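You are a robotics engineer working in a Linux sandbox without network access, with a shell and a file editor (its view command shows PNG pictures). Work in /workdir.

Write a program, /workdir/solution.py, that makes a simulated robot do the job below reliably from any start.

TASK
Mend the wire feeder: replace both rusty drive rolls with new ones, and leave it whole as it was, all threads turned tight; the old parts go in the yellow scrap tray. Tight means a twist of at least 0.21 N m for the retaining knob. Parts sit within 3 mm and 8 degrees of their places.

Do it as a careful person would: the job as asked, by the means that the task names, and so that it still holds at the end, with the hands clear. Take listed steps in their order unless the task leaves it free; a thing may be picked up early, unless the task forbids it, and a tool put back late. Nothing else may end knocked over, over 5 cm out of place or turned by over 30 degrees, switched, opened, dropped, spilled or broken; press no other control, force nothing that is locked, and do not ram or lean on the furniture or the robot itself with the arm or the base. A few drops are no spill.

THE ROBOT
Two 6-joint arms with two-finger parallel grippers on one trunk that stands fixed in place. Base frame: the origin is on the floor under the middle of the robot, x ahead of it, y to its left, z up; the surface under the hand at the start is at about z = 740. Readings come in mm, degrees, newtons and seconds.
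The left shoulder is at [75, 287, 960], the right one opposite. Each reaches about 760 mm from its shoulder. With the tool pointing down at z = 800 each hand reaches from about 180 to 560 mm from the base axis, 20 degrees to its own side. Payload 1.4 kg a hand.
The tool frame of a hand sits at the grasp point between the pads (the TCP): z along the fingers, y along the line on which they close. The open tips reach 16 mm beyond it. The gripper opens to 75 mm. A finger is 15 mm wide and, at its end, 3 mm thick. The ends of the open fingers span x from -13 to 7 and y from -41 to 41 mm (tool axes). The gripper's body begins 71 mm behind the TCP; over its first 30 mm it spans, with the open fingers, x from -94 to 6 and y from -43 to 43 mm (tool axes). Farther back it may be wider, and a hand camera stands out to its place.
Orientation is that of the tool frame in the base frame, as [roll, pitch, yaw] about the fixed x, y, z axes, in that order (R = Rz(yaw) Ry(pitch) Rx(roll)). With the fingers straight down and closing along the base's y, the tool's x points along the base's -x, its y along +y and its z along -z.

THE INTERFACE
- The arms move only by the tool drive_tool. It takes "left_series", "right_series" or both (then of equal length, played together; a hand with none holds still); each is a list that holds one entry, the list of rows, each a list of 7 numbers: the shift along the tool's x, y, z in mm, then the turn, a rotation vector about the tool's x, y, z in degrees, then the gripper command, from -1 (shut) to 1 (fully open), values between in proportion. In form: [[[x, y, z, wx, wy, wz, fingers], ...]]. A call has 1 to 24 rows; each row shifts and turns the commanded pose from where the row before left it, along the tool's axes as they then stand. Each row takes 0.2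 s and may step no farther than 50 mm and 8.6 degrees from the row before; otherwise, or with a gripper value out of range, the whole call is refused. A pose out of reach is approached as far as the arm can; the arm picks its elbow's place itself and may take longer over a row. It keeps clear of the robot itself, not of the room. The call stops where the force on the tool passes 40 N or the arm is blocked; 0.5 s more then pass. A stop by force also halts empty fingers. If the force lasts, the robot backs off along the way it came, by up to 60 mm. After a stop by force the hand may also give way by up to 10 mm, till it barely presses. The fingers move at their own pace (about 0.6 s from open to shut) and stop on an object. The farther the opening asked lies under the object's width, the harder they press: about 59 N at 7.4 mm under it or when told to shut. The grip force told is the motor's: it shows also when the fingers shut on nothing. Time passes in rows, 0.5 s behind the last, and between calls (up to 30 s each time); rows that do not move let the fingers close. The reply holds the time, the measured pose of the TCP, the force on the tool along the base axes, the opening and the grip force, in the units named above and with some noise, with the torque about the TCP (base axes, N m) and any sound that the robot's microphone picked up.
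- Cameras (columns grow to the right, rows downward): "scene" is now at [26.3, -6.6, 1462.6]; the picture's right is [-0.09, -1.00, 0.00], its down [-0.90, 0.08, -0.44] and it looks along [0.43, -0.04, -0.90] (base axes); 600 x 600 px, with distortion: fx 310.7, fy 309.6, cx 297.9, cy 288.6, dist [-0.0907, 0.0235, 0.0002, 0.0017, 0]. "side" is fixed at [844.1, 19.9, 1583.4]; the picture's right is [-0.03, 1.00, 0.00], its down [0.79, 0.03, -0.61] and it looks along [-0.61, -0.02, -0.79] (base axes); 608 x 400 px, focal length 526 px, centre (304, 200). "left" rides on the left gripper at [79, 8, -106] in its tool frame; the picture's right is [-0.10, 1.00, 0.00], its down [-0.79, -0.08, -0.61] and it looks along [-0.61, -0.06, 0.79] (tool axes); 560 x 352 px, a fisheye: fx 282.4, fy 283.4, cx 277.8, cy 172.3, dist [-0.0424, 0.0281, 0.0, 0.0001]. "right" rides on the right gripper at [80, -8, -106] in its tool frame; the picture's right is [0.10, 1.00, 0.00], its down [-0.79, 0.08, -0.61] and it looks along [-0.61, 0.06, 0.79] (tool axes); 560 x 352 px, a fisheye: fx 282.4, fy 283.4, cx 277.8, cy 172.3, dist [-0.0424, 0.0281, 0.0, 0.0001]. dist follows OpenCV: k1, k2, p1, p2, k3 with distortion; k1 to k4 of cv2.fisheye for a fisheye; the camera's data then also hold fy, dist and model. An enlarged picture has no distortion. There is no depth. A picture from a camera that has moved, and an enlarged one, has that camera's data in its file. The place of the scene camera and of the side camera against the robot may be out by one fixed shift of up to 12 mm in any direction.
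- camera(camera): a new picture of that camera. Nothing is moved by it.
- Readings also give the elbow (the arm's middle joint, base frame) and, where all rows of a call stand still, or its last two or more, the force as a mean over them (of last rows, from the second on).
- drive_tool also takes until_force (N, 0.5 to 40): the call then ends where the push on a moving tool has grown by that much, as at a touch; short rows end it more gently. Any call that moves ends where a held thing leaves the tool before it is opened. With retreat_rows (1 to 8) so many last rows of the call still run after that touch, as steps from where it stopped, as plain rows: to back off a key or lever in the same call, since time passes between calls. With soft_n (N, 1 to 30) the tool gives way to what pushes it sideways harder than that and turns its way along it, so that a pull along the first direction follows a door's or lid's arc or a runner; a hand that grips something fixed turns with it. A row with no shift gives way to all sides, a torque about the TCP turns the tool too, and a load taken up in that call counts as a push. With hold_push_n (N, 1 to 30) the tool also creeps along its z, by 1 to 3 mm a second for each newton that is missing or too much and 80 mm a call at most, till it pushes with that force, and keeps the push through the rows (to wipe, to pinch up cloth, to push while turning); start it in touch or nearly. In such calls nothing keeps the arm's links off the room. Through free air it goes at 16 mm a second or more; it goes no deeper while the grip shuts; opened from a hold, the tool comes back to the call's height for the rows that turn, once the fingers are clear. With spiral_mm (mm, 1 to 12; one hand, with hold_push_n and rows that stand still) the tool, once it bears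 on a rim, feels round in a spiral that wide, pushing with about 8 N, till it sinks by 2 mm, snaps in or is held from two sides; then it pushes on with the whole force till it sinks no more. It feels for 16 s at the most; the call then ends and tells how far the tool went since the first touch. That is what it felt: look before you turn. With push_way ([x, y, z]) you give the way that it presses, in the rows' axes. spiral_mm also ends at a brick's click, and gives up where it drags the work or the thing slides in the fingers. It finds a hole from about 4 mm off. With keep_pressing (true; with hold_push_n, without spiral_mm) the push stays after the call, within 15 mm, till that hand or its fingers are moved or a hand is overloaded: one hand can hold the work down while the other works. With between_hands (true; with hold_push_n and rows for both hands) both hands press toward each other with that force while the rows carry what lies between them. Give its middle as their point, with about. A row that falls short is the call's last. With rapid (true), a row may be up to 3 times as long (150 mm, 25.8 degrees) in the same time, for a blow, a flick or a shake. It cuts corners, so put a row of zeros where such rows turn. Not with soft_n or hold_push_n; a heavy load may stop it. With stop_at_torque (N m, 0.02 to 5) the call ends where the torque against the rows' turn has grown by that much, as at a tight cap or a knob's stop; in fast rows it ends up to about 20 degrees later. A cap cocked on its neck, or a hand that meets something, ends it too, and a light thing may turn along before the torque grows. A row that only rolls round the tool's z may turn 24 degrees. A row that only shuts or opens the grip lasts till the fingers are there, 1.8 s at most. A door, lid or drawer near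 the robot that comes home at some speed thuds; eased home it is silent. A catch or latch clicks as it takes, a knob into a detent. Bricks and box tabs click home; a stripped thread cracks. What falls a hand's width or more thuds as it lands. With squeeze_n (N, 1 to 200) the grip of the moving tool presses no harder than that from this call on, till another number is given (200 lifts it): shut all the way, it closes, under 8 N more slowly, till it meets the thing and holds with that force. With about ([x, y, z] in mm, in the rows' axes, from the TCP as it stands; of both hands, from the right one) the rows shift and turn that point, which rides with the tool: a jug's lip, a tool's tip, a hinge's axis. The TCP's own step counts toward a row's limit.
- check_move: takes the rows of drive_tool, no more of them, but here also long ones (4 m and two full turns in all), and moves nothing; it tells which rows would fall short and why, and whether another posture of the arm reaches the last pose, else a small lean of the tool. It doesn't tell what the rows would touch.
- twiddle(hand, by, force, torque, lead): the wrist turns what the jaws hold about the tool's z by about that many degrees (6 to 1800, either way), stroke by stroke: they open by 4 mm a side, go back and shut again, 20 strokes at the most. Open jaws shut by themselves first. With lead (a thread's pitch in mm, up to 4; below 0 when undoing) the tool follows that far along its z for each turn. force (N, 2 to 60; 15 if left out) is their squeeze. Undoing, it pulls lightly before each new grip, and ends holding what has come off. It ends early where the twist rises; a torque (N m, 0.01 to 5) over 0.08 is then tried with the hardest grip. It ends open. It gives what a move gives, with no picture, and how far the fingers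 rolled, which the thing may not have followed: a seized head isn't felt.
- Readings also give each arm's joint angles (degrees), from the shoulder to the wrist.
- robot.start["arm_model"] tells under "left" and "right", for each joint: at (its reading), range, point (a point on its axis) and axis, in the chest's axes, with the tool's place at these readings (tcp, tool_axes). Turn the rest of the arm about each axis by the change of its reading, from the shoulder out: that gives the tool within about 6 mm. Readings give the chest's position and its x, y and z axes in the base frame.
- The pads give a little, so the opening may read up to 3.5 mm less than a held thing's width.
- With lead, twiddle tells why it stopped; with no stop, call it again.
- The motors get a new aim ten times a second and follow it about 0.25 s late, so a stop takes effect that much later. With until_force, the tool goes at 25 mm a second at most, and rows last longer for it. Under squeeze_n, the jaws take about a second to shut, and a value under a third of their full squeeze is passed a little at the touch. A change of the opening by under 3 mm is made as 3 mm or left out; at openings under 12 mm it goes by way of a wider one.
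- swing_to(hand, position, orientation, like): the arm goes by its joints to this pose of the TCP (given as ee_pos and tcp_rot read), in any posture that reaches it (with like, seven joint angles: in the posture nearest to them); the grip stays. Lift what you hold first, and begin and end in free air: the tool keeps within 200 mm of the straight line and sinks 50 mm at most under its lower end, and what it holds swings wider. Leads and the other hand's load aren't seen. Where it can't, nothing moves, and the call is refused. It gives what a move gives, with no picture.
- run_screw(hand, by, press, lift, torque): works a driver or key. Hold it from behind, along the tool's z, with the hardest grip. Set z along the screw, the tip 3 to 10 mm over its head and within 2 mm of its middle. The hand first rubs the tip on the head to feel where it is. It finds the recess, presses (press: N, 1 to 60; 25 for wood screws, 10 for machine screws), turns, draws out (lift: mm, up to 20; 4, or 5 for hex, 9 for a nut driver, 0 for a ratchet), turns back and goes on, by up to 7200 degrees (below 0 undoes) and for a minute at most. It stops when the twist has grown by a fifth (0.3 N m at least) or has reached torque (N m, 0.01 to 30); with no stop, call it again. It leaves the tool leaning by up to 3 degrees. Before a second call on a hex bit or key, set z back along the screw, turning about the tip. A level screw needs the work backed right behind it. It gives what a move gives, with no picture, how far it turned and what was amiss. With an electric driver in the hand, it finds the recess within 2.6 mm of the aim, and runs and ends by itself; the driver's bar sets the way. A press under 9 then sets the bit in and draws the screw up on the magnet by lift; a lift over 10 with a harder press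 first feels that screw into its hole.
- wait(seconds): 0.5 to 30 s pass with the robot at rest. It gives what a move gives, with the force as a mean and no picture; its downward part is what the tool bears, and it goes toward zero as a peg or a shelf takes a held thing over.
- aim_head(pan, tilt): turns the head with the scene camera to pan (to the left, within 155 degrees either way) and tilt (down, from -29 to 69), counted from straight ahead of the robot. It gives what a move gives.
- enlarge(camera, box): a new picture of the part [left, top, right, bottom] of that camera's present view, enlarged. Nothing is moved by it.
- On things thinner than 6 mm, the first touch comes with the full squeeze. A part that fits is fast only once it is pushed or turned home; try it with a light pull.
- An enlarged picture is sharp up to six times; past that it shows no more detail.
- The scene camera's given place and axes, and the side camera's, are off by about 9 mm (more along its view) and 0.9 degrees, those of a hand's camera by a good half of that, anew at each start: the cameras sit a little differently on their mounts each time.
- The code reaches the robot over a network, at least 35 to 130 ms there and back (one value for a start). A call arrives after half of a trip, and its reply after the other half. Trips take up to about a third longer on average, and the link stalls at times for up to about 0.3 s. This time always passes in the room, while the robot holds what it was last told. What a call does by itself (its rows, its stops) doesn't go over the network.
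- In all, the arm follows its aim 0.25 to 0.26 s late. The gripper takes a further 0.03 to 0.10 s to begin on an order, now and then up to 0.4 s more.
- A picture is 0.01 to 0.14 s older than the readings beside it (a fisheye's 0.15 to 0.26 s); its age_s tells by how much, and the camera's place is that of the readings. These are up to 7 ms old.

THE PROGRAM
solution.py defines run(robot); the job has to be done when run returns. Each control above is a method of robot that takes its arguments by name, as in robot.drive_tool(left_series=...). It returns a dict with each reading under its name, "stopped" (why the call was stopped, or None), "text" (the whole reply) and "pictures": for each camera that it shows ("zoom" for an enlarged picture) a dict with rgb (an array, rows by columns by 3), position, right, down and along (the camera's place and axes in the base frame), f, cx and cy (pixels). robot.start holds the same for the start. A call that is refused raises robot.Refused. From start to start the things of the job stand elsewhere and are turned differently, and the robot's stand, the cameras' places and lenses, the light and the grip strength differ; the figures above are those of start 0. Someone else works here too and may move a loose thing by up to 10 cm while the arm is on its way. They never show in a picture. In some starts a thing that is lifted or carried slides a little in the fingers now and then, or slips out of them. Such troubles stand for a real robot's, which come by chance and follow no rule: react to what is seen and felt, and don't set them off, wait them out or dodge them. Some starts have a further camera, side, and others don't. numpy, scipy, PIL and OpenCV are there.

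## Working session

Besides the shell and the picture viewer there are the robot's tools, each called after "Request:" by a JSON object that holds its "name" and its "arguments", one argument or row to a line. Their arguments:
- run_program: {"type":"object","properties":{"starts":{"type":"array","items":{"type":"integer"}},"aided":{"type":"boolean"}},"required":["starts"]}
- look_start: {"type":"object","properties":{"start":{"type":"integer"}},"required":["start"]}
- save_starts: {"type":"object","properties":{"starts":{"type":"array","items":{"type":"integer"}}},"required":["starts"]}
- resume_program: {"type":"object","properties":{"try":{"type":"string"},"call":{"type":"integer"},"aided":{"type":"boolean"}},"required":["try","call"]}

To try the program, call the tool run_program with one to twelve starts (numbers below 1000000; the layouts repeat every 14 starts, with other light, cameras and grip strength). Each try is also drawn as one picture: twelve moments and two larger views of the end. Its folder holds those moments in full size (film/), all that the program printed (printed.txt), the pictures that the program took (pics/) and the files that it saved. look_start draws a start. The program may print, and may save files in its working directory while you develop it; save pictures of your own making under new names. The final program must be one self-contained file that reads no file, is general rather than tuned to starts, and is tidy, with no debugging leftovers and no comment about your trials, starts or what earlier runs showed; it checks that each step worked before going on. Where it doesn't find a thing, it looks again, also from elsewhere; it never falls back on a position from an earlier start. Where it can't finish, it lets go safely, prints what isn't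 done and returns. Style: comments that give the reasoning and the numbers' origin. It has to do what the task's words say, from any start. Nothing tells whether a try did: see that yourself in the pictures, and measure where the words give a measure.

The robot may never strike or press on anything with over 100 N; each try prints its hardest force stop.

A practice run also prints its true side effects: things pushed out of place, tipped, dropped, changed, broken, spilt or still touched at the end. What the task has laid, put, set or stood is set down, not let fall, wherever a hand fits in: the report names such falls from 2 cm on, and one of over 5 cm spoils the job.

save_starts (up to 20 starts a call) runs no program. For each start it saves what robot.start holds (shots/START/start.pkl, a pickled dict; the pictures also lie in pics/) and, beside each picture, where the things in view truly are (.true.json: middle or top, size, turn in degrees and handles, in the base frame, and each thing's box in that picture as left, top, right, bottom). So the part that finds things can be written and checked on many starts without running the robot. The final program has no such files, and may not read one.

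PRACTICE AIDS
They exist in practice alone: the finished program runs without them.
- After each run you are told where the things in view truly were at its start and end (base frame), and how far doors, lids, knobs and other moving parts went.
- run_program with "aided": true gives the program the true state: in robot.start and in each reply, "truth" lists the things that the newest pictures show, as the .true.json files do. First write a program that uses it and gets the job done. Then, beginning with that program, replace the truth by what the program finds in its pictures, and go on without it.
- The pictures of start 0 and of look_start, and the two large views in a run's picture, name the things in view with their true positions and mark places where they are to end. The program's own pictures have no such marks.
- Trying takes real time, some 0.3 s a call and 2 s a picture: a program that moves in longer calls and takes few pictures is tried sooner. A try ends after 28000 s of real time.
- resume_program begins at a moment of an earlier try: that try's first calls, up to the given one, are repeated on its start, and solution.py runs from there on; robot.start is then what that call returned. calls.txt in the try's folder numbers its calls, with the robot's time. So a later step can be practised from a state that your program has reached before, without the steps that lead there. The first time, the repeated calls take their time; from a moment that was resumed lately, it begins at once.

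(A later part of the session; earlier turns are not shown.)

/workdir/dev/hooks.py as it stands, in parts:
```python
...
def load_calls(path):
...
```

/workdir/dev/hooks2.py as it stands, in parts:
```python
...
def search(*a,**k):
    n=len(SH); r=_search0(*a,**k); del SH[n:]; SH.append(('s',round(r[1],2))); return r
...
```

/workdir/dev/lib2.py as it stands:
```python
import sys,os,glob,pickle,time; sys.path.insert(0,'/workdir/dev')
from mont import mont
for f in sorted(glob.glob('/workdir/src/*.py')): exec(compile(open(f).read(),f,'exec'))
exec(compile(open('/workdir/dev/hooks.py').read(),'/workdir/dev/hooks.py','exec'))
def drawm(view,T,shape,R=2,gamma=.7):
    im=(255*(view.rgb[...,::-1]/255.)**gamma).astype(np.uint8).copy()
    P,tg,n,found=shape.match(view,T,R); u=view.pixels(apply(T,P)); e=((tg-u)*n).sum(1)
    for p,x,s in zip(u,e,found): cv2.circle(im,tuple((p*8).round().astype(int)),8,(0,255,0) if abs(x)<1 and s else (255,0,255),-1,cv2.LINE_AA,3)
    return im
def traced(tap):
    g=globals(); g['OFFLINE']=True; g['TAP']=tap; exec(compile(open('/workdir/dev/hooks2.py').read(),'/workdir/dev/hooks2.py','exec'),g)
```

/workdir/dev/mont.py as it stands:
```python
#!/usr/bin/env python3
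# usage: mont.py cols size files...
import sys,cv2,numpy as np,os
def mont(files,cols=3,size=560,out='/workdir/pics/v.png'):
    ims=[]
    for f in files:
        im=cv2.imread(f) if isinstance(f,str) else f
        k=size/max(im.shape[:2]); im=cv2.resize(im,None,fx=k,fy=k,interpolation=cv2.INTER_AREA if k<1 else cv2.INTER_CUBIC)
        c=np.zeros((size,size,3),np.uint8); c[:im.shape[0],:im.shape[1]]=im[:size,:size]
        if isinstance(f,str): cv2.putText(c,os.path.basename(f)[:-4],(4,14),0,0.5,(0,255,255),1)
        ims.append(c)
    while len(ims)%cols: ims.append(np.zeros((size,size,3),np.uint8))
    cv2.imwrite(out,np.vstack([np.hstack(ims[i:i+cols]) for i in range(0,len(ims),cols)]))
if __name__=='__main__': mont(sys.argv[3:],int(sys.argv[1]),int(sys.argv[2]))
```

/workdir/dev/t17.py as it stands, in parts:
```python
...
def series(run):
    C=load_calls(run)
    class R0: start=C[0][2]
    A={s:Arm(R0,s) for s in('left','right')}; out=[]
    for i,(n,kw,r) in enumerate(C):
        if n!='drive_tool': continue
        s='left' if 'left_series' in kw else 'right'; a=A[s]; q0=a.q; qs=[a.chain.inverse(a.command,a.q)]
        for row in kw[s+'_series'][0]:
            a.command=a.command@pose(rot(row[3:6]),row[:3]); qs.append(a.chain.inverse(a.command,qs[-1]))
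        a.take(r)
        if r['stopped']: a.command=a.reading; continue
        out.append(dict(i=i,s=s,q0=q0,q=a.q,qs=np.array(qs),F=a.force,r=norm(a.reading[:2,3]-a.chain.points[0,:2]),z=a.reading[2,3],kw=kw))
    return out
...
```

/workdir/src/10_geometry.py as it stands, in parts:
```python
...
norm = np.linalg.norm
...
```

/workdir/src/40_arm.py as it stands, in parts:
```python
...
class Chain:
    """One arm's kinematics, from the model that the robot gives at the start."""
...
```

Request:
{"name": "resume_program", "arguments": {
  "try": "015_start9",
  "call": 254,
  "aided": true
}}

```text
start 9: the program ran to its end; ended at 610 s after 134 calls; force stops 0; side effects: feeder knob0 is still touched; picture: runs/016_start9/film.png
truly, at the start (base frame, mm): drive roll middle [387.0, 270.0, 746.0], turned 171.0 degrees; drive roll middle [251.0, 384.0, 746.0], turned 38.0 degrees; retaining knob middle [345.0, 134.0, 835.0], turned -90.0 degrees; retaining knob middle [345.0, 66.0, 835.0], turned -90.0 degrees; rusty drive roll middle [345.0, 134.0, 817.0], turned -90.0 degrees; rusty drive roll middle [345.0, 66.0, 817.0], turned -90.0 degrees; feeder scrap top [246.0, -158.0, 744.0], turned -83.0 degrees; yellow scrap tray middle [246.0, -158.0, 755.0], turned -83.0 degrees; wire feeder leaflet middle [582.0, 7.0, 873.0], turned -105.0 degrees
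truly, at the end (base frame, mm): drive roll middle [345.0, 66.0, 817.0], turned 30.0 degrees; drive roll middle [345.0, 134.0, 817.0], turned -91.0 degrees; retaining knob middle [345.0, 134.0, 835.0], turned -137.0 degrees; retaining knob middle [309.0, 30.0, 810.0], turned 90.0 degrees; rusty drive roll middle [255.0, -190.0, 750.0], turned -115.0 degrees; rusty drive roll middle [246.0, -132.0, 750.0], turned -54.0 degrees; feeder scrap top [246.0, -158.0, 744.0], turned -83.0 degrees; wire feeder leaflet middle [582.0, 7.0, 873.0], turned -105.0 degrees; yellow scrap tray middle [246.0, -158.0, 755.0], turned -83.0 degrees
```

```bash
cd /workdir; sed -n '/LIVE2/,$p' runs/016_start9/log.txt | python3 -c "
import sys,re
L=sys.stdin.read().splitlines()
for i,l in enumerate(L):
    if l.startswith('   a'):
        p=L[i-1]; print(l[:70],'|',re.search(r'lag\[.*?\]',p).group(0),re.search(r'w\d+\.\d',p).group(0),p[-14:])
    elif 'play 3' in l or 'play 4' in l: pass
    else: print(l[:900])
"
```

```text
=========== LIVE2 254
[255 455s] l grip [ -1.3  29.4 109.4] yaw68 t10 lag[ 0.8  1.3 -2.3  0.3  0.2  0.3] F[-0.8 -0.4 -0.3] Tz0.03 w26.8 held [ 0.4 33.5 97.6] h45.2 l0.1
   a 75 J6 84.84 T [-0.33 -0.38  0.02]  | lag[ 0.2  0.7 -1.1 -0.1 -0.2 -0.5] w26.6 .3] h30.5 l0.2
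   a 60 J6 69.7 T [ 0.04 -0.05  0.08]  | lag[ 0.8  0.5 -1.1 -0.  -0.2 -0.5] w26.6 .3] h15.5 l0.3
   a 45 J6 54.93 T [ 0.08 -0.08  0.  ]  | lag[ 1.1  0.5 -1.5 -0.  -0.4 -0.6] w26.6 7.6] h0.6 l0.5
   a 30 J6 40.18 T [ 0.15 -0.15  0.03]  | lag[ 1.1  0.3 -1.1 -0.  -0.6 -0.6] w26.6 3] h-14.5 l0.6
   a 15 J6 25.68 T [ 0.13 -0.12  0.  ]  | lag[ 1.3  0.1 -1.1 -0.1 -0.6 -0.5] w26.6 2] h-29.4 l0.6
   a 0 J6 11.44 T [0.03 0.02 0.06]  | lag[ 1.4 -0.2 -1.3 -0.2 -0.5 -0.7] w26.6 4] h-44.3 l0.6
   a -15 J6 -3.18 T [0.12 0.06 0.04]  | lag[ 1.  -0.6 -1.2 -0.2 -0.4 -0.5] w26.4 4] h-59.5 l0.5
   a -30 J6 -17.18 T [ 0.09 -0.11  0.04]  | lag[ 1.  -0.8 -1.  -0.2 -0.3 -0.9] w26.4 2] h-74.1 l0.4
   a -45 J6 -31.84 T [ 0.12 -0.16  0.03]  | lag[ 0.4 -1.  -1.1  0.  -0.3 -0.8] w26.4 3] h-89.2 l0.3
   a -60 J6 -46.62 T [0.19 0.53 0.05]  | lag[ 0.3 -0.8 -0.7  0.  -0.2 -0.7] w26.4 ] h-104.3 l0.2
   a -75 J6 -61.28 T [0.45 0.74 0.07]  | lag[ 0.1 -1.1 -0.9  0.1 -0.  -1. ] w26.4 ] h-119.0 l0.1
   a -90 J6 -76.71 T [0.35 0.41 0.06]  | lag[-0.6 -1.  -0.6  0.1 -0.  -0.7] w26.4 ] h-134.4 l0.1
TRUTH retaining knob [345.0, 134.0, 836.0] y93.0 t0; retaining knob [309.0, 30.0, 810.0] y90.0 t0
[269 472s] l play 9 rapid [ -2.   30.5 105.5] yaw67 t10 lag[ 1.6  0.6 -0.8  0.2 -0.1  0.5] F[0.1 0.  0.7] Tz0.03 w39.5 held [-0.4 34.5 93.7] h45.0 l0.5
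[270 473s] l grip [ -1.2  30.1 105.3] yaw68 t10 lag[ 0.8  1.  -0.6  0.3  0.1  0.4] F[-0.4 -0.6  0.7] Tz-0.01 w26.6 held [ 0.5 34.1 93.5] h45.1 l0.2
   a 84 J6 93.78 T [0.04 0.02 0.02]  | lag[-0.2  0.1  1.9 -0.1 -0.2 -0.4] w26.6 .7] h39.5 l0.3
   a 78 J6 87.78 T [ 0.08 -0.05  0.03]  | lag[ 0.2  0.3  1.9 -0.2 -0.3 -0.5] w26.6 .8] h33.5 l0.3
   a 72 J6 81.32 T [0.4  0.1  0.04]  | lag[ 0.  -0.   1.8 -0.2 -0.4 -0.2] w26.6 .8] h27.2 l0.4
   a 66 J6 75.59 T [0.38 0.02 0.06]  | lag[-0.   0.   2.  -0.2 -0.3 -0.5] w26.6 .6] h21.5 l0.4
   a 60 J6 69.6 T [ 0.37 -0.05  0.1 ]  | lag[ 0.1 -0.   2.  -0.2 -0.4 -0.5] w26.6 .5] h15.5 l0.4
   a 54 J6 63.94 T [0.41 0.   0.04]  | lag[ 0.3 -0.1  1.8 -0.3 -0.4 -0.8] w26.6 3.8] h9.8 l0.5
   a 48 J6 57.8 T [ 0.38 -0.05  0.04]  | lag[ 0.3 -0.3  1.8 -0.3 -0.5 -0.7] w26.6 3.8] h3.6 l0.5
   a 42 J6 51.92 T [ 0.36 -0.05  0.04]  | lag[ 0.3 -0.3  1.9 -0.3 -0.3 -0.6] w26.6 .7] h-2.4 l0.4
   a 36 J6 46.1 T [0.33 0.07 0.  ]  | lag[ 0.4 -0.3  1.9 -0.2 -0.3 -0.7] w26.6 .7] h-8.3 l0.3
   a 30 J6 40.28 T [ 0.31 -0.06  0.04]  | lag[ 0.4 -0.   2.1 -0.3 -0.3 -0.7] w26.6 6] h-14.3 l0.3
   a 24 J6 34.6 T [ 0.31 -0.16  0.06]  | lag[ 0.4 -0.1  2.  -0.4 -0.2 -0.7] w26.6 6] h-20.2 l0.4
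   a 18 J6 28.6 T [ 0.27 -0.18  0.01]  | lag[ 0.5 -0.5  2.  -0.3 -0.2 -0.6] w26.6 6] h-26.4 l0.4
   a 12 J6 22.86 T [ 0.31 -0.18  0.03]  | lag[ 0.6 -0.4  1.8 -0.4 -0.2 -0.6] w26.6 7] h-32.4 l0.4
   a 6 J6 17.37 T [ 0.24 -0.2   0.03]  | lag[ 0.1 -0.5  2.  -0.4 -0.3 -0.9] w26.4 6] h-38.0 l0.5
   a 0 J6 11.4 T [ 0.21 -0.24  0.05]  | lag[ 0.3 -0.6  2.  -0.3 -0.3 -0.7] w26.4 6] h-44.3 l0.5
   a -6 J6 5.47 T [ 0.27 -0.27  0.02]  | lag[ 0.4 -0.6  2.  -0.4 -0.2 -0.5] w26.4 5] h-50.5 l0.5
   a -12 J6 -0.32 T [ 0.22 -0.33  0.08]  | lag[ 0.3 -0.7  2.2 -0.4 -0.3 -0.5] w26.4 4] h-56.5 l0.4
   a -18 J6 -5.82 T [ 0.21 -0.31  0.04]  | lag[ 0.3 -0.5  2.2 -0.5 -0.2 -0.7] w26.4 3] h-62.3 l0.5
   a -24 J6 -11.62 T [ 0.13 -0.32  0.03]  | lag[ 0.2 -0.6  2.4 -0.5 -0.1 -0.6] w26.4 2] h-68.4 l0.5
   a -30 J6 -17.32 T [ 0.09 -0.48  0.04]  | lag[ 0.3 -0.8  2.3 -0.5 -0.1 -0.7] w26.4 2] h-74.3 l0.5
   a -36 J6 -23.01 T [ 0.1  -0.4   0.02]  | lag[ 0.1 -0.9  2.  -0.5 -0.  -0.8] w26.4 6] h-80.2 l0.5
   a -42 J6 -28.83 T [ 0.09 -0.43  0.02]  | lag[ 0.1 -0.8  2.  -0.5  0.  -0.7] w26.4 6] h-86.2 l0.5
   a -48 J6 -34.82 T [ 0.01 -0.4   0.04]  | lag[-0.  -1.   2.2 -0.5  0.1 -0.6] w26.4 4] h-92.4 l0.4
   a -54 J6 -40.48 T [ 0.03 -0.28  0.04]  | lag[ 0.1 -0.7  2.2 -0.4  0.1 -0.7] w26.4 4] h-98.2 l0.4
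   a -60 J6 -46.52 T [ 0.07 -0.19  0.01]  | lag[ 0.  -0.2  2.  -0.4  0.1 -0.6] w26.4 ] h-104.4 l0.4
   a -66 J6 -52.6 T [ 0.09 -0.18  0.05]  | lag[-0.4 -1.3  2.4 -0.2  0.1 -0.7] w26.4 ] h-110.4 l0.3
   a -72 J6 -58.52 T [0.16 0.02 0.02]  | lag[-0.5 -0.8  2.4 -0.2  0.1 -0.6] w26.4 ] h-116.4 l0.2
   a -78 J6 -64.55 T [0.18 0.07 0.01]  | lag[-0.3 -0.7  2.4 -0.1  0.1 -0.6] w26.4 ] h-122.4 l0.1
   a -84 J6 -69.95 T [-0.14 -0.24  0.11]  | lag[ 0.1 -0.8  2.3 -0.1  0.1 -1.2] w26.4 ] h-127.8 l0.1
   a -90 J6 -74.84 T [-0.11 -0.12  0.3 ]  | lag[ 0.2 -0.5  2.4 -0.2  0.1 -2.2] w26.4 ] h-132.8 l0.2
TRUTH retaining knob [345.0, 134.0, 835.0] y-87.0 t0; retaining knob [309.0, 30.0, 810.0] y90.0 t0
[302 510s] l play 9 rapid [ -1.8  28.4 106.8] yaw68 t10 lag[ 2.   2.3 -0.9  0.2  0.   0.4] F[-1.2  0.7  0.5] Tz-0.01 w39.3 held [-0.1 32.5 95. ] h45.1 l0.2
[303 512s] l grip [ -1.9  28.3 106.9] yaw68 t10 lag[ 2.1  2.4 -1.   0.2  0.   0.4] F[-0.5 -1.4  1. ] Tz0.06 w26.6 held [-0.2 32.4 95.1] h45.1 l0.1
   a 84 J6 96.55 T [-0.2  -0.17  0.41]  | lag[ 0.5  1.9 -0.4 -0.2  0.1 -2.8] w26.6 .5] h41.8 l0.1
   a 82 J6 95.07 T [-0.08 -0.13  0.51]  | lag[ 0.4  1.8 -0.6 -0.1  0.1 -3.4] w26.6 .6] h40.4 l0.0
   a 80 J6 93.54 T [-0.2  -0.19  0.53]  | lag[ 0.6  2.  -0.6 -0.2 -0.  -3.8] w26.8 .6] h38.8 l0.1
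   a 78 J6 91.66 T [-0.33 -0.55  0.63]  | lag[ 0.4  1.7 -0.6 -0.1  0.  -4.1] w26.8 .6] h37.1 l0.1
   a 76 J6 89.76 T [-0.33 -0.56  0.68]  | lag[ 0.4  1.9 -0.4 -0.1 -0.1 -4.3] w26.8 .4] h35.2 l0.2
   a 74 J6 88.16 T [ 0.28 -0.02  0.74]  | lag[ 0.3  1.6 -0.4 -0.  -0.1 -4.8] w26.8 .4] h33.7 l0.2
   a 72 J6 86.37 T [ 0.22 -0.11  0.8 ]  | lag[ 0.5  1.8 -0.3 -0.  -0.1 -4.9] w26.8 .4] h31.9 l0.3
   a 70 J6 84.83 T [ 0.25 -0.01  0.84]  | lag[ 0.4  1.8 -0.3 -0.  -0.2 -5.5] w26.8 .3] h30.4 l0.4
   a 68 J6 82.79 T [ 0.2  -0.28  0.93]  | lag[ 0.3  1.5 -0.4  0.1 -0.3 -5.6] w26.8 .3] h28.5 l0.5
   a 66 J6 81.06 T [ 0.16 -0.3   0.97]  | lag[ 0.3  1.5 -0.4  0.1 -0.4 -5.8] w26.8 .3] h26.8 l0.5
   a 64 J6 79.53 T [ 0.24 -0.07  1.05]  | lag[ 0.7  1.7 -0.7  0.2 -0.2 -6.3] w26.8 .6] h25.3 l0.5
   a 62 J6 77.79 T [0.24 0.01 1.04]  | lag[ 1.   2.1 -0.7  0.4 -0.4 -6.6] w26.8 .6] h23.6 l0.8
   a 60 J6 76.41 T [0.25 0.   1.16]  | lag[ 1.2  2.4 -0.3  0.5 -0.4 -7.1] w26.8 .3] h22.2 l0.8
   a 58 J6 74.72 T [0.31 0.02 1.21]  | lag[ 1.1  2.1 -0.4  0.5 -0.5 -7.6] w26.8 .4] h20.6 l0.9
   a 56 J6 72.67 T [0.07 0.08 1.19]  | lag[ 1.2  2.2 -0.4  0.4 -0.4 -7.5] w27.0 .4] h18.5 l0.8
   a 54 J6 71.35 T [0.34 0.2  1.27]  | lag[ 1.3  2.2 -0.5  0.4 -0.5 -8.1] w27.0 .4] h17.2 l0.9
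   a 52 J6 69.44 T [0.26 0.11 1.32]  | lag[ 1.4  2.2 -0.5  0.4 -0.5 -8.3] w27.2 .4] h15.2 l0.9
   a 50 J6 67.92 T [0.35 0.16 1.35]  | lag[ 1.4  2.2 -0.4  0.5 -0.6 -8.8] w27.2 .3] h13.7 l1.0
   a 48 J6 66.21 T [0.41 0.18 1.37]  | lag[ 1.4  2.1 -0.6  0.4 -0.6 -9. ] w27.2 .5] h12.0 l1.0
   a 46 J6 64.25 T [0.38 0.18 1.36]  | lag[ 1.2  2.  -0.6  0.5 -0.6 -9.1] w27.4 .5] h10.1 l1.1
   a 44 J6 61.77 T [0.21 0.27 1.36]  | lag[ 1.1  1.7 -0.7  0.5 -0.7 -8.8] w27.6 5.6] h7.7 l1.1
   a 42 J6 60.61 T [0.26 0.34 1.42]  | lag[ 1.   1.8 -0.6  0.5 -0.7 -9.6] w27.7 5.5] h6.5 l1.1
   a 40 J6 58.42 T [0.26 0.31 1.38]  | lag[ 1.3  1.7 -0.8  0.6 -0.8 -9.4] w27.9 5.6] h4.4 l1.3
   a 38 J6 56.62 T [0.38 0.35 1.45]  | lag[ 1.2  1.5 -0.7  0.8 -0.8 -9.7] w27.9 5.6] h2.6 l1.4
   a 36 J6 51.86 T [0.16 0.36 1.  ]  | lag[ 2.5  1.8 -0.7  0.7 -1.1 -6.7] w28.3 .5] h-2.4 l1.5
   a 34 J6 49.04 T [0.58 0.39 0.86]  | lag[ 3.1  1.6 -0.8  0.9 -1.3 -5.8] w28.3 .6] h-5.2 l1.7
   a 32 J6 47.93 T [0.49 0.32 0.88]  | lag[ 3.4  1.7 -0.8  0.7 -1.3 -6.7] w28.3 .6] h-6.4 l1.7
   a 30 J6 44.87 T [-0.14  0.12  0.78]  | lag[ 3.9  1.8 -0.9  0.8 -1.5 -5.6] w28.3 .6] h-9.5 l1.9
   a 28 J6 43.26 T [-0.07  0.18  0.78]  | lag[ 4.3  1.7 -0.9  0.8 -1.5 -5.8] w28.3 6] h-11.2 l1.9
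   a 26 J6 41.46 T [0.25 0.25 0.82]  | lag[ 4.9  1.6 -0.7  0.6 -1.7 -5.9] w28.3 5] h-13.1 l1.9
   a 24 J6 37.75 T [0.27 0.29 0.57]  | lag[ 4.4  1.1 -0.9  0.6 -1.4 -4.1] w28.1 6] h-16.9 l1.6
   a 22 J6 35.29 T [0.12 0.04 0.43]  | lag[ 3.8  0.9 -0.9  0.3 -1.2 -3.5] w27.9 7] h-19.5 l1.4
   a 20 J6 34.73 T [0.22 0.3  0.65]  | lag[ 3.7  1.1 -0.9  0.3 -1.2 -4.9] w27.9 7] h-20.1 l1.3
   a 18 J6 32.04 T [0.49 0.34 0.57]  | lag[ 3.1  0.7 -0.9  0.3 -1.1 -4.2] w27.6 7] h-22.8 l1.2
   a 16 J6 30.6 T [0.69 0.34 0.61]  | lag[ 2.8  0.7 -0.8  0.3 -0.9 -4.8] w27.4 7] h-24.3 l1.1
   a 14 J6 26.63 T [-0.04 -0.14  0.3 ]  | lag[ 3.7  0.2 -0.4 -0.1 -1.  -2.4] w26.6 3] h-28.6 l1.0
   a 8 J6 23.69 T [0.05 0.15 0.76]  | lag[ 4.3  0.2 -1.  -0.1 -1.  -5.4] w26.2 7] h-31.6 l1.2
   a 6 J6 22.6 T [-0.01 -0.05  0.87]  | lag[ 4.4  0.3 -1.  -0.1 -1.1 -6.3] w26.2 7] h-32.7 l1.3
   a 4 J6 21.7 T [ 0.29 -0.05  1.06]  | lag[ 4.3  0.5 -0.9 -0.1 -1.1 -7.4] w26.2 7] h-33.6 l1.3
   a 2 J6 20.23 T [0.1  0.23 1.13]  | lag[ 4.2  0.5 -0.9 -0.1 -1.2 -7.8] w26.4 7] h-35.2 l1.3
   a 0 J6 18.9 T [ 0.12 -0.17  1.25]  | lag[ 4.   0.6 -0.9  0.  -1.1 -8.5] w26.4 7] h-36.5 l1.3
   a -2 J6 16.39 T [0.04 0.09 1.12]  | lag[ 3.5  0.3 -0.6  0.2 -1.  -8. ] w27.0 4] h-39.0 l1.3
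   a -4 J6 15.28 T [-0.04  0.07  1.29]  | lag[ 3.3  0.4 -0.6  0.3 -1.1 -8.9] w27.0 3] h-40.1 l1.3
   a -6 J6 13.56 T [0.06 0.19 1.31]  | lag[ 3.   0.5 -0.5  0.3 -1.1 -9.1] w27.2 3] h-41.9 l1.4
   a -8 J6 12.14 T [0.19 0.1  1.37]  | lag[ 2.9  0.4 -0.6  0.3 -1.  -9.7] w27.4 4] h-43.4 l1.2
   a -10 J6 10.66 T [0.22 0.14 1.44]  | lag[  2.5   0.6  -0.8   0.3  -1.  -10.2] w27.6 6] h-44.9 l1.3
   a -12 J6 8.72 T [0.26 0.17 1.42]  | lag[  2.2   0.8  -0.8   0.4  -0.9 -10.1] w27.7 6] h-46.9 l1.2
   a -14 J6 6.68 T [0.33 0.04 1.41]  | lag[  1.9   0.7  -0.8   0.4  -0.9 -10. ] w27.9 6] h-49.0 l1.2
   a -16 J6 5.2 T [0.36 0.24 1.49]  | lag[  2.    0.7  -0.8   0.4  -0.8 -10.5] w28.1 6] h-50.5 l1.2
   a -18 J6 -0.58 T [ 0.14 -0.06  0.89]  | lag[ 3.  -0.8 -0.4 -0.1 -0.9 -6.3] w28.3 2] h-56.7 l1.1
   a -20 J6 -2.04 T [ 0.11 -0.05  0.89]  | lag[ 3.3 -0.9 -0.4 -0.3 -0.9 -6.7] w28.3 2] h-58.3 l1.0
   a -22 J6 -4.82 T [ 0.33 -0.21  0.78]  | lag[ 3.5 -1.5 -0.6 -0.2 -1.1 -5.9] w28.3 3] h-61.1 l1.1
   a -24 J6 -5.68 T [ 0.18 -0.15  0.99]  | lag[ 3.6 -1.6 -0.6 -0.3 -0.9 -7.1] w28.3 3] h-62.0 l1.1
   a -26 J6 -7.26 T [ 0.08 -0.03  1.02]  | lag[ 3.8 -1.7 -0.5 -0.4 -1.1 -7.4] w28.3 3] h-63.6 l1.2
   a -28 J6 -10.24 T [ 0.06 -0.11  0.84]  | lag[ 4.1 -2.5 -0.7 -0.6 -1.1 -6.3] w28.3 4] h-66.7 l1.2
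   a -30 J6 -13.54 T [ 0.1  -0.07  0.66]  | lag[ 4.4 -3.4 -0.8 -0.9 -1.1 -4.9] w27.9 4] h-70.2 l1.4
   a -32 J6 -15.33 T [-0.02  0.25  0.66]  | lag[ 4.6 -3.9 -0.8 -1.1 -0.9 -4.9] w27.7 4] h-72.1 l1.5
   a -34 J6 -16.53 T [ 0.54 -0.18  0.74]  | lag[ 4.5 -3.8 -0.7 -1.  -0.9 -5.7] w27.7 3] h-73.3 l1.4
   a -36 J6 -18.69 T [ 0.5 -0.1  0.7]  | lag[ 3.8 -3.6 -0.4 -1.  -0.9 -5.5] w27.6 2] h-75.5 l1.3
   a -38 J6 -23.96 T [ 0.33 -0.15  0.22]  | lag[ 3.2 -4.4 -0.4 -1.1 -0.7 -2. ] w26.6 2] h-81.0 l1.3
   a -44 J6 -26.62 T [ 0.26 -0.19  0.7 ]  | lag[ 3.2 -4.  -0.4 -1.1 -0.7 -5.3] w26.2 2] h-83.7 l1.2
   a -46 J6 -27.94 T [-0.06  0.15  0.82]  | lag[ 3.2 -4.2 -0.4 -1.  -0.5 -6. ] w26.2 2] h-85.0 l1.1
   a -48 J6 -29.5 T [0.06 0.   0.91]  | lag[ 3.5 -4.5 -0.6 -0.9 -0.7 -6.5] w26.2 4] h-86.5 l1.2
   a -50 J6 -31.1 T [0.01 0.23 1.01]  | lag[ 3.6 -4.7 -0.7 -1.  -0.7 -6.9] w26.2 5] h-88.2 l1.2
   a -52 J6 -32.37 T [-0.18 -0.3   1.05]  | lag[ 3.3 -4.7 -0.8 -1.1 -0.7 -7.5] w26.4 5] h-89.5 l1.2
   a -54 J6 -33.84 T [-0.03  0.36  1.1 ]  | lag[ 3.3 -4.9 -0.7 -1.  -0.7 -8.1] w26.6 4] h-90.9 l1.3
   a -56 J6 -35.74 T [-0.07  0.37  1.21]  | lag[ 3.7 -5.6 -0.6 -0.9 -0.8 -8.3] w26.8 3] h-92.7 l1.3
   a -58 J6 -38.52 T [-0.04  0.63  1.05]  | lag[ 3.2 -6.  -0.8 -0.9 -0.9 -7.5] w27.2 5] h-95.5 l1.3
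   a -60 J6 -39.32 T [-0.14  0.68  1.26]  | lag[ 3.2 -6.1 -0.7 -1.  -0.8 -8.7] w27.2 4] h-96.3 l1.3
   a -62 J6 -40.94 T [-0.14  0.59  1.38]  | lag[ 3.1 -6.5 -0.6 -0.9 -0.9 -9.2] w27.4 2] h-97.8 l1.3
   a -64 J6 -42.81 T [-0.17  0.61  1.36]  | lag[ 3.  -6.8 -0.5 -0.8 -0.9 -9.4] w27.4 2] h-99.6 l1.3
   a -66 J6 -45.35 T [-0.13  0.65  1.25]  | lag[ 2.7 -7.4 -0.6 -0.8 -0.9 -8.9] w27.6 ] h-102.1 l1.2
   a -68 J6 -48.66 T [-0.12  0.27  0.99]  | lag[ 2.1 -8.2 -0.6 -1.  -0.8 -7.6] w27.7 ] h-105.4 l1.2
   a -70 J6 -51.16 T [0.08 0.38 0.92]  | lag[ 1.8 -8.9 -0.7 -1.  -0.7 -7.1] w27.9 ] h-107.9 l1.3
   a -72 J6 -51.76 T [0.   0.54 1.21]  | lag[ 1.7 -8.9 -0.7 -1.1 -0.6 -8.5] w27.9 ] h-108.5 l1.3
   a -74 J6 -53.54 T [0.   0.5  1.19]  | lag[ 1.4 -9.  -0.4 -1.2 -0.6 -8.7] w27.9 ] h-110.3 l1.3
   a -76 J6 -55.43 T [0.02 0.25 1.2 ]  | lag[ 1.  -9.4 -0.4 -1.2 -0.4 -8.8] w27.9 ] h-112.2 l1.2
   a -78 J6 -56.97 T [0.09 0.56 1.26]  | lag[ 0.9 -9.6 -0.5 -1.2 -0.3 -9.4] w27.9 ] h-113.7 l1.2
   a -80 J6 -58.67 T [0.1  0.47 1.35]  | lag[ 0.8 -9.8 -0.6 -1.4 -0.3 -9.6] w27.7 ] h-115.4 l1.3
   a -82 J6 -63.92 T [0.1  0.24 0.79]  | lag[ -0.8 -11.2  -0.4  -1.4   0.1  -6.4] w27.2 ] h-120.5 l1.3
   a -84 J6 -66.28 T [ 0.13 -0.01  0.79]  | lag[ -1.7 -11.7  -0.8  -1.6   0.1  -6.2] w26.8 ] h-122.9 l1.6
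   a -86 J6 -67.65 T [0.09 0.24 0.82]  | lag[ -2.2 -11.6  -0.5  -1.7   0.2  -6.7] w26.6 ] h-124.2 l1.6
   a -88 J6 -69.74 T [0.08 0.24 0.86]  | lag[ -2.5 -11.9  -0.8  -1.8   0.4  -6.6] w26.4 ] h-126.3 l1.7
   a -90 J6 -71.73 T [0.17 0.15 0.87]  | lag[ -3.  -12.1  -0.7  -1.9   0.5  -6.7] w26.2 ] h-128.3 l1.8
TRUTH retaining knob [345.0, 134.0, 835.0] y-137.0 t0; retaining knob [309.0, 30.0, 810.0] y90.0 t0
3.47 times; it has an f, cx and cy of its own
```

```bash
cd /workdir; cat runs/016_start9/printed.txt | head; cat dev/t16.py; cat > dev/t18.py <<'EOF'
from lib2 import *
C=load_calls('016_start9')
import collections
tails=collections.Counter()
import re
for n,kw,r in C[1:]:
    if n=='drive_tool':
        t=re.sub(r'-?\d+\.?\d*','#',r['text']); tails[t]+=1
for t,c in tails.most_common(8): print(c,repr(t[:1500]),'\n')
print(C[-2][2].keys())
ch=Chain(C[0][2],'left'); print(ch.at,ch.low,ch.high); print(ch.points,ch.axes)
EOF
python3 dev/t18.py
```

```text
from lib2 import *
import json
FE=[(395,0),(445,0),(495,0),(445,50),(495,100),(395,50),(445,100),(345,-50),(345,0),(345,100),(395,100),(445,-100),(445,0),(445,-100)]
def ts(T): return f'{wrap(heading(T@spin(90))-90):.0f}'
ims=[]
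for s in range(14):
    class R0: start=pickle.load(open(f'../shots/{s}/start.pkl','rb'))
    t=[o for f in glob.glob(f'../shots/{s}/pics/*.true.json') for o in json.load(open(f))['things']]; t=list({(o['name'],str(o.get('centre'))):o for o in t}.values())
    J=Job(R0); B=J.bench; B.base=W=shift(-FE[s][0],-FE[s][1],-740)
    for h in J.hands: h.base=W
    o=tr(t,'yellow scrap tray')[0]; B.tray=W@shift(*o[0][:2],740)@spin(o[1])
    if s<12:
        C=load_calls(f'012_start{s+28}'); i=[k for k,c in enumerate(C) if c[0]=='camera'][0]; pic=C[i][2]['pictures']['scene']
        class R1:
            start=C[0][2]; aim_head=lambda **k:0; camera=lambda **k:C[i][2]; enlarge=lambda **k:C[i+1][2]
        B1=Bench(R1); B1.find_feeder(); v=B1.head.look(); B.wall=B1.find_wall(v); cand=[]
        B1.head.find=lambda p,T,s:cand.append((p.name,T[:2,3].tolist())); B1.find_parts(B1.head,v); print('    ',cand)
        ims.append(np.dstack([Map(v,0).odd*120,B.wall*200,B.obstacles(None,4).near]).clip(0,255).astype(np.uint8)[::-1,::-1])
    B.things+=[Thing(STEEL,W@shift(*o[0])@spin(o[1])) for o in tr(t,'drive roll')]
    of=lambda skin:[t for t in B.things if t.skin==skin]; out=[]; t0=time.time()
    def do(th,goals):
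        try:
            p=Plan(B,J.hands,th,goals); out.append(f'{p.hand.side[0]} t{180-lean(p.grasp):.0f} {ts(p.start@p.grasp)}>{ts(p.goal@p.grasp)}'+(' m2' if p.room.margin<4 else '')+(' s45' if p.sweep<90 else '')); th.pose=p.goal
        except Setback: out.append('FAIL'); th.pose=goals[0]
    for k in of(DARK): do(k,[shift(-33,shaft_at(k.pose)*72,70)])
    for r in of(RUST): do(r,J.tray_places(r))
    for r,g in zip(of(STEEL),(1,-1)): do(r,[seat(g,77)])
    for r,g in zip(of(DARK),(1,-1)): do(r,[seat(g,95)])
    print(s,' | '.join(out),round(time.time()-t0,1))
cv2.imwrite('../pics/v.png',cv2.resize(np.vstack([np.hstack(ims[i:i+3]) for i in range(0,12,3)]),None,fx=.6,fy=.6,interpolation=cv2.INTER_AREA))
156 "time: #\nleft_ee_pos: [#, #, #]\nleft_tcp_rot: [#, #, #]\nleft_ft_force: [#, #, #]\nleft_ft_torque: [#, #, #]\nleft_width: #\nleft_grasp_force: #\nleft_joint angles: [#, #, #, #, #, #, #]\nleft_elbow: [#, #, #]\nright_ee_pos: [#, #, #]\nright_tcp_rot: [#, #, #]\nright_ft_force: [#, #, #]\nright_ft_torque: [#, #, #]\nright_width: #\nright_grasp_force: #\nright_joint angles: [#, #, #, #, #, #, #]\nright_elbow: [#, #, #]\nleft joints allow a turn about the tool's z of: [#, #]\nchest position: [#, #, #]\nchest axes: [[#, #, #], [#, #, #], [#, #, #]]\nhead pan, tilt: [#, #]" 

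141 "time: #\nleft_ee_pos: [#, #, #]\nleft_tcp_rot: [#, #, #]\nleft_ft_force: [#, #, #]\nleft_mean force: [#, #, #]\nleft_ft_torque: [#, #, #]\nleft_width: #\nleft_grasp_force: #\nleft_joint angles: [#, #, #, #, #, #, #]\nleft_elbow: [#, #, #]\nright_ee_pos: [#, #, #]\nright_tcp_rot: [#, #, #]\nright_ft_force: [#, #, #]\nright_mean force: [#, #, #]\nright_ft_torque: [#, #, #]\nright_width: #\nright_grasp_force: #\nright_joint angles: [#, #, #, #, #, #, #]\nright_elbow: [#, #, #]\nleft joints allow a turn about the tool's z of: [#, #]\nchest position: [#, #, #]\nchest axes: [[#, #, #], [#, #, #], [#, #, #]]\nhead pan, tilt: [#, #]" 

30 "time: #\nleft_ee_pos: [#, #, #]\nleft_tcp_rot: [#, #, #]\nleft_ft_force: [#, #, #]\nleft_ft_torque: [#, #, #]\nleft_width: #\nleft_grasp_force: #\nleft_joint angles: [#, #, #, #, #, #, #]\nleft_elbow: [#, #, #]\nright_ee_pos: [#, #, #]\nright_tcp_rot: [#, #, #]\nright_ft_force: [#, #, #]\nright_ft_torque: [#, #, #]\nright_width: #\nright_grasp_force: #\nright_joint angles: [#, #, #, #, #, #, #]\nright_elbow: [#, #, #]\nright joints allow a turn about the tool's z of: [#, #]\nchest position: [#, #, #]\nchest axes: [[#, #, #], [#, #, #], [#, #, #]]\nhead pan, tilt: [#, #]" 

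13 "time: #\nleft_ee_pos: [#, #, #]\nleft_tcp_rot: [#, #, #]\nleft_ft_force: [#, #, #]\nleft_mean force: [#, #, #]\nleft_ft_torque: [#, #, #]\nleft_width: #\nleft_grasp_force: #\nleft_joint angles: [#, #, #, #, #, #, #]\nleft_elbow: [#, #, #]\nright_ee_pos: [#, #, #]\nright_tcp_rot: [#, #, #]\nright_ft_force: [#, #, #]\nright_mean force: [#, #, #]\nright_ft_torque: [#, #, #]\nright_width: #\nright_grasp_force: #\nright_joint angles: [#, #, #, #, #, #, #]\nright_elbow: [#, #, #]\nright joints allow a turn about the tool's z of: [#, #]\nchest position: [#, #, #]\nchest axes: [[#, #, #], [#, #, #], [#, #, #]]\nhead pan, tilt: [#, #]" 

dict_keys(['stopped', 'text', 'time', 'left_ee_pos', 'left_tcp_rot', 'left_ft_force', 'left_mean force', 'left_ft_torque', 'left_width', 'left_grasp_force', 'left_joint angles', 'left_elbow', 'right_ee_pos', 'right_tcp_rot', 'right_ft_force', 'right_mean force', 'right_ft_torque', 'right_width', 'right_grasp_force', 'right_joint angles', 'right_elbow', "left joints allow a turn about the tool's z of", 'chest position', 'chest axes', 'head pan, tilt', 'truth', 'pictures'])
[  0.3   -6.33 105.75  80.73  90.34   0.34] [-148.  -88.    2.  -88.    2. -118.] [173. 118. 175.  88. 178. 118.]
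[[  60.1  300.   919.4]
 [  80.1  299.9  960.3]
 [  51.   300.  1222.7]
 [ 302.5  298.7 1241.8]
 [ 341.8  298.5 1167.7]
 [ 302.2  298.9 1132.5]] [[ 0.    0.   -1.  ]
 [ 0.01  1.    0.  ]
 [ 0.01  1.    0.  ]
 [ 0.01  1.    0.  ]
 [ 1.   -0.01 -0.  ]
 [ 0.   -0.01  1.  ]]
```

```bash
cd /workdir/dev; cat > t19.py <<'EOF'
from lib2 import *
import json
FE=[(395,0),(445,0),(495,0),(445,50),(495,100),(395,50),(445,100),(345,-50),(345,0),(345,100),(395,100),(445,-100),(445,0),(445,-100)]
C=load_calls('016_start9')
for side in ('left','right'):
  ch=Chain(C[0][2],side)
  def bend(q):
    a,b=ch.points[2]-ch.points[1],ch.points[3]-ch.points[2]
    a[1]=b[1]=0
    a0=np.degrees(np.arccos(a@b/norm(a)/norm(b)))
    return a0
  print(side,'bend at model',bend(0),'at',ch.at[2], ch.axes[2])
  rows=[]
  for i,(n,kw,r) in enumerate(C[1:202],1):
    if n=='drive_tool' and side+'_series' in kw:
        q=np.array(r[side+'_joint angles'])[Chain.JOINTS]; p=np.array(r[side+'_ee_pos'])
        rows.append((i,q.round(),p.round(),round(norm(p[:2]-ch.points[0,:2]))))
  rows.sort(key=lambda r:r[1][2])
  for r in rows[:6]+rows[-3:]: print(r)
EOF
python3 t19.py; sed -n '/rusty roll right/,/TRUTH/p' ../runs/014_start9/log.txt | cut -c1-220 | head -24
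```

```text
left bend at model 91.98525546050189 at 105.75 [0.01 1.   0.  ]
(93, array([ 47.,  26.,  93.,  58.,  82., -53.]), array([314.,  41., 884.]), 362)
(103, array([-57.,  14.,  93.,  75.,  90.,  -3.]), array([212., 539., 961.]), 283)
(63, array([38., 26., 94., 53., 92., 19.]), array([344.,  72., 880.]), 365)
(92, array([ 37.,  26.,  95.,  64., 100., 109.]), array([350.,  67., 877.]), 372)
(184, array([ 38.,  25.,  95.,  56.,  83., -40.]), array([345.,  85., 881.]), 357)
(66, array([ 40.,  25.,  96.,  58.,  81., -68.]), array([344.,  77., 879.]), 361)
(153, array([-26.,  14., 148.,  13.,  98.,  47.]), array([250., 380., 756.]), 206)
(154, array([-26.,  14., 148.,  12.,  98.,  47.]), array([252., 381., 756.]), 208)
(155, array([-26.,  14., 148.,  12.,  98.,  46.]), array([252., 382., 756.]), 208)
right bend at model 79.53366709046139 at 93.31 [0.01 1.   0.  ]
(119, array([ 57.,  72.,  14.,  85.,  84., -32.]), array([342., 126., 870.]), 511)
(108, array([ 57.,  72.,  19.,  81.,  84., -32.]), array([342., 129., 851.]), 514)
(105, array([ 57.,  70.,  23.,  76.,  83., -31.]), array([349., 135., 851.]), 522)
(109, array([ 57.,  71.,  26.,  76.,  84., -31.]), array([342., 128., 827.]), 512)
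(113, array([ 57.,  71.,  26.,  76.,  84., -31.]), array([344., 130., 835.]), 515)
(118, array([ 57.,  70.,  27.,  75.,  84., -31.]), array([344., 130., 834.]), 515)
(126, array([ 31.,  15., 145.,  14.,  84., -33.]), array([ 252., -193.,  762.]), 219)
(127, array([ 31.,  15., 145.,  14.,  84., -33.]), array([ 252., -193.,  762.]), 219)
(128, array([ 31.,  15., 145.,  14.,  84., -33.]), array([ 252., -193.,  763.]), 219)
[101 198s]  __init__ rusty roll right m4 sweep90 from [-0.  30.6 88.8] yaw90 t10 to [ -94.2 -292.9   21.8] yaw66 t10
[103 206s] l travel [-138.   444.8  219. ] yaw50 t0 miss[ 1. -0.  1.  0. -0. -0.] w39.3 (2 calls)
[105 215s] r travel [  2.5  37.7 106.1] yaw90 t12 miss[-2. -7. 18. -2.  1. -0.] w50.9 (2 calls)
[106 215s] r fix True [ 3.2 -2.1  0.5 -0.5  0.7 -0.1] [('f', 0.96)]
[107 215s] r find roll near [ 0. 34. 77.] -> [ 0.1 33.9 77.2] h60.6 l0.4 [('s', 0.74)]
[108 216s] r move miss[0.9 0.9 2.5] [ -0.8  29.7 106.5] yaw91 t10 lag[-0.4  0.6 -1.7 -0.3 -0.2  0.3] F[-0.8 -0.5  0.4] Tz-0.01 w50.9
[108 216s] r settle True [ 0.9  0.9  2.5  0.  -0.1 -0. ]
[109 217s] r move miss[1.2 2.3 6.2] [-1.1 28.3 82.7] yaw91 t9 lag[ 1.9  2.9 10.2  1.3 -1.   0. ] F[ 0.4  1.2 -0.2] Tz-0.01 w50.9
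[117 224s] r settle False [-0.2 -0.1 -1.2 -0.2  0.1  0.1] (8 calls)
[118 225s] r grip [ 0.4 30.3 89.9] yaw91 t10 lag[-0.9 -0.8 -4.4 -0.3  0.3  0.1] F[-1.7 -2.  -0.2] Tz0.01 w38.8 held [ 0.  33.5 76.8] h60.7 l0.6
[119 227s] r move miss[ 1.6  3.5 -1.4] [ -1.5  27.1 125.3] yaw91 t10 lag[-0.7  0.3  1.9  0.2 -0.1  0.1] F[-0.1  0.2 -1.2] Tz0.04 w38.8 held [ -1.7  30.3 112.3] h60.7 l0.0
[120 231s] r travel [-118.5 -348.6  159.4] yaw66 t5 miss[ 0.  1.  1. -0.  0.  0.] w38.8
[121 231s]  find_tray [-104. -262.    0.] h-81.0 l0.0
[122 235s] r travel [ -96.5 -293.4   56.7] yaw66 t10 miss[ 2.  1.  1.  0. -0. -0.] w38.8
[123 235s] r measure True load [-1.3  0.  13.2] carried [ -95.1 -290.2   43.9] h36.3 l1.7 [('s', 0.83)]
[124 236s] r move miss[3.  1.7 1.2] [ -97.2 -294.4   29.7] yaw66 t8 lag[-0.6 -0.2 -2.  -0.5  0.1 -0.1] F[0.2 0.  0.3] Tz-0.02 w38.8 held [ -96.  -291.6   16.8] h36.0 l0.6
[125 238s] r move miss[ 2.9  1.3 -3.1] [ -97. -294.   19.] yaw66 t8 lag[-0.8 -1.  -6.3 -0.3  0.1  0.1] F[-1.7  0.2  9.2] Tz-0.02 w38.8 held [ -95.8 -291.2    6.1] h35.9 l0.6
[126 239s] r move miss[ 2.8  1.4 -9.7] [ -96.9 -294.1   18.6] yaw66 t8 lag[ -0.8  -1.1 -12.8  -0.2   0.1   0.2] F[-2.3 -1.4 21.5] Tz0.02 w38.8 held [ -95.7 -291.3    5.7] h35.9 l0.6
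[128 241s] r grip [ -97.  -293.8   19.2] yaw66 t8 lag[ 0.1 -0.3 -0.6  0.   0.  -0. ] F[ 0.6 -0.2 -0.8] Tz-0.01 w50.7 held [ -95.8 -291.     6.3] h35.9 l0.6
[129 243s] r move miss[-0.2 -0.6 -0.3] [ -96.7 -293.5   54. ] yaw66 t8 lag[ 3.   1.1  3.   0.3 -0.6 -0.1] F[ 0.8  0.4 -0.6] Tz-0.01 w50.7
TRUTH drive roll [387.0, 270.0, 746.0] y171.0 t0; drive roll [251.0, 384.0, 746.0] y38.0 t0; retaining knob [311.0, 172.0, 810.0] y-180.0 t0; retaining knob [309.0, 30.0, 810.0] y90.0 t0; rusty drive roll [255.0, -190.0,
[129 243s]  __init__ rusty roll right m4 sweep90 from [ -2.9 -35.7  88.8] yaw30 t10 to [-100.5 -233.3   21.8] yaw66 t10
[130 246s] r travel [ -4.1 -36.4 124.6] yaw30 t10 miss[ 1.  1. -1. -0. -0. -0.] w50.7
[131 246s] r fix True [ 0.5  1.3  1.7  0.5 -0.3  0.1] [('f', 0.91)]
```

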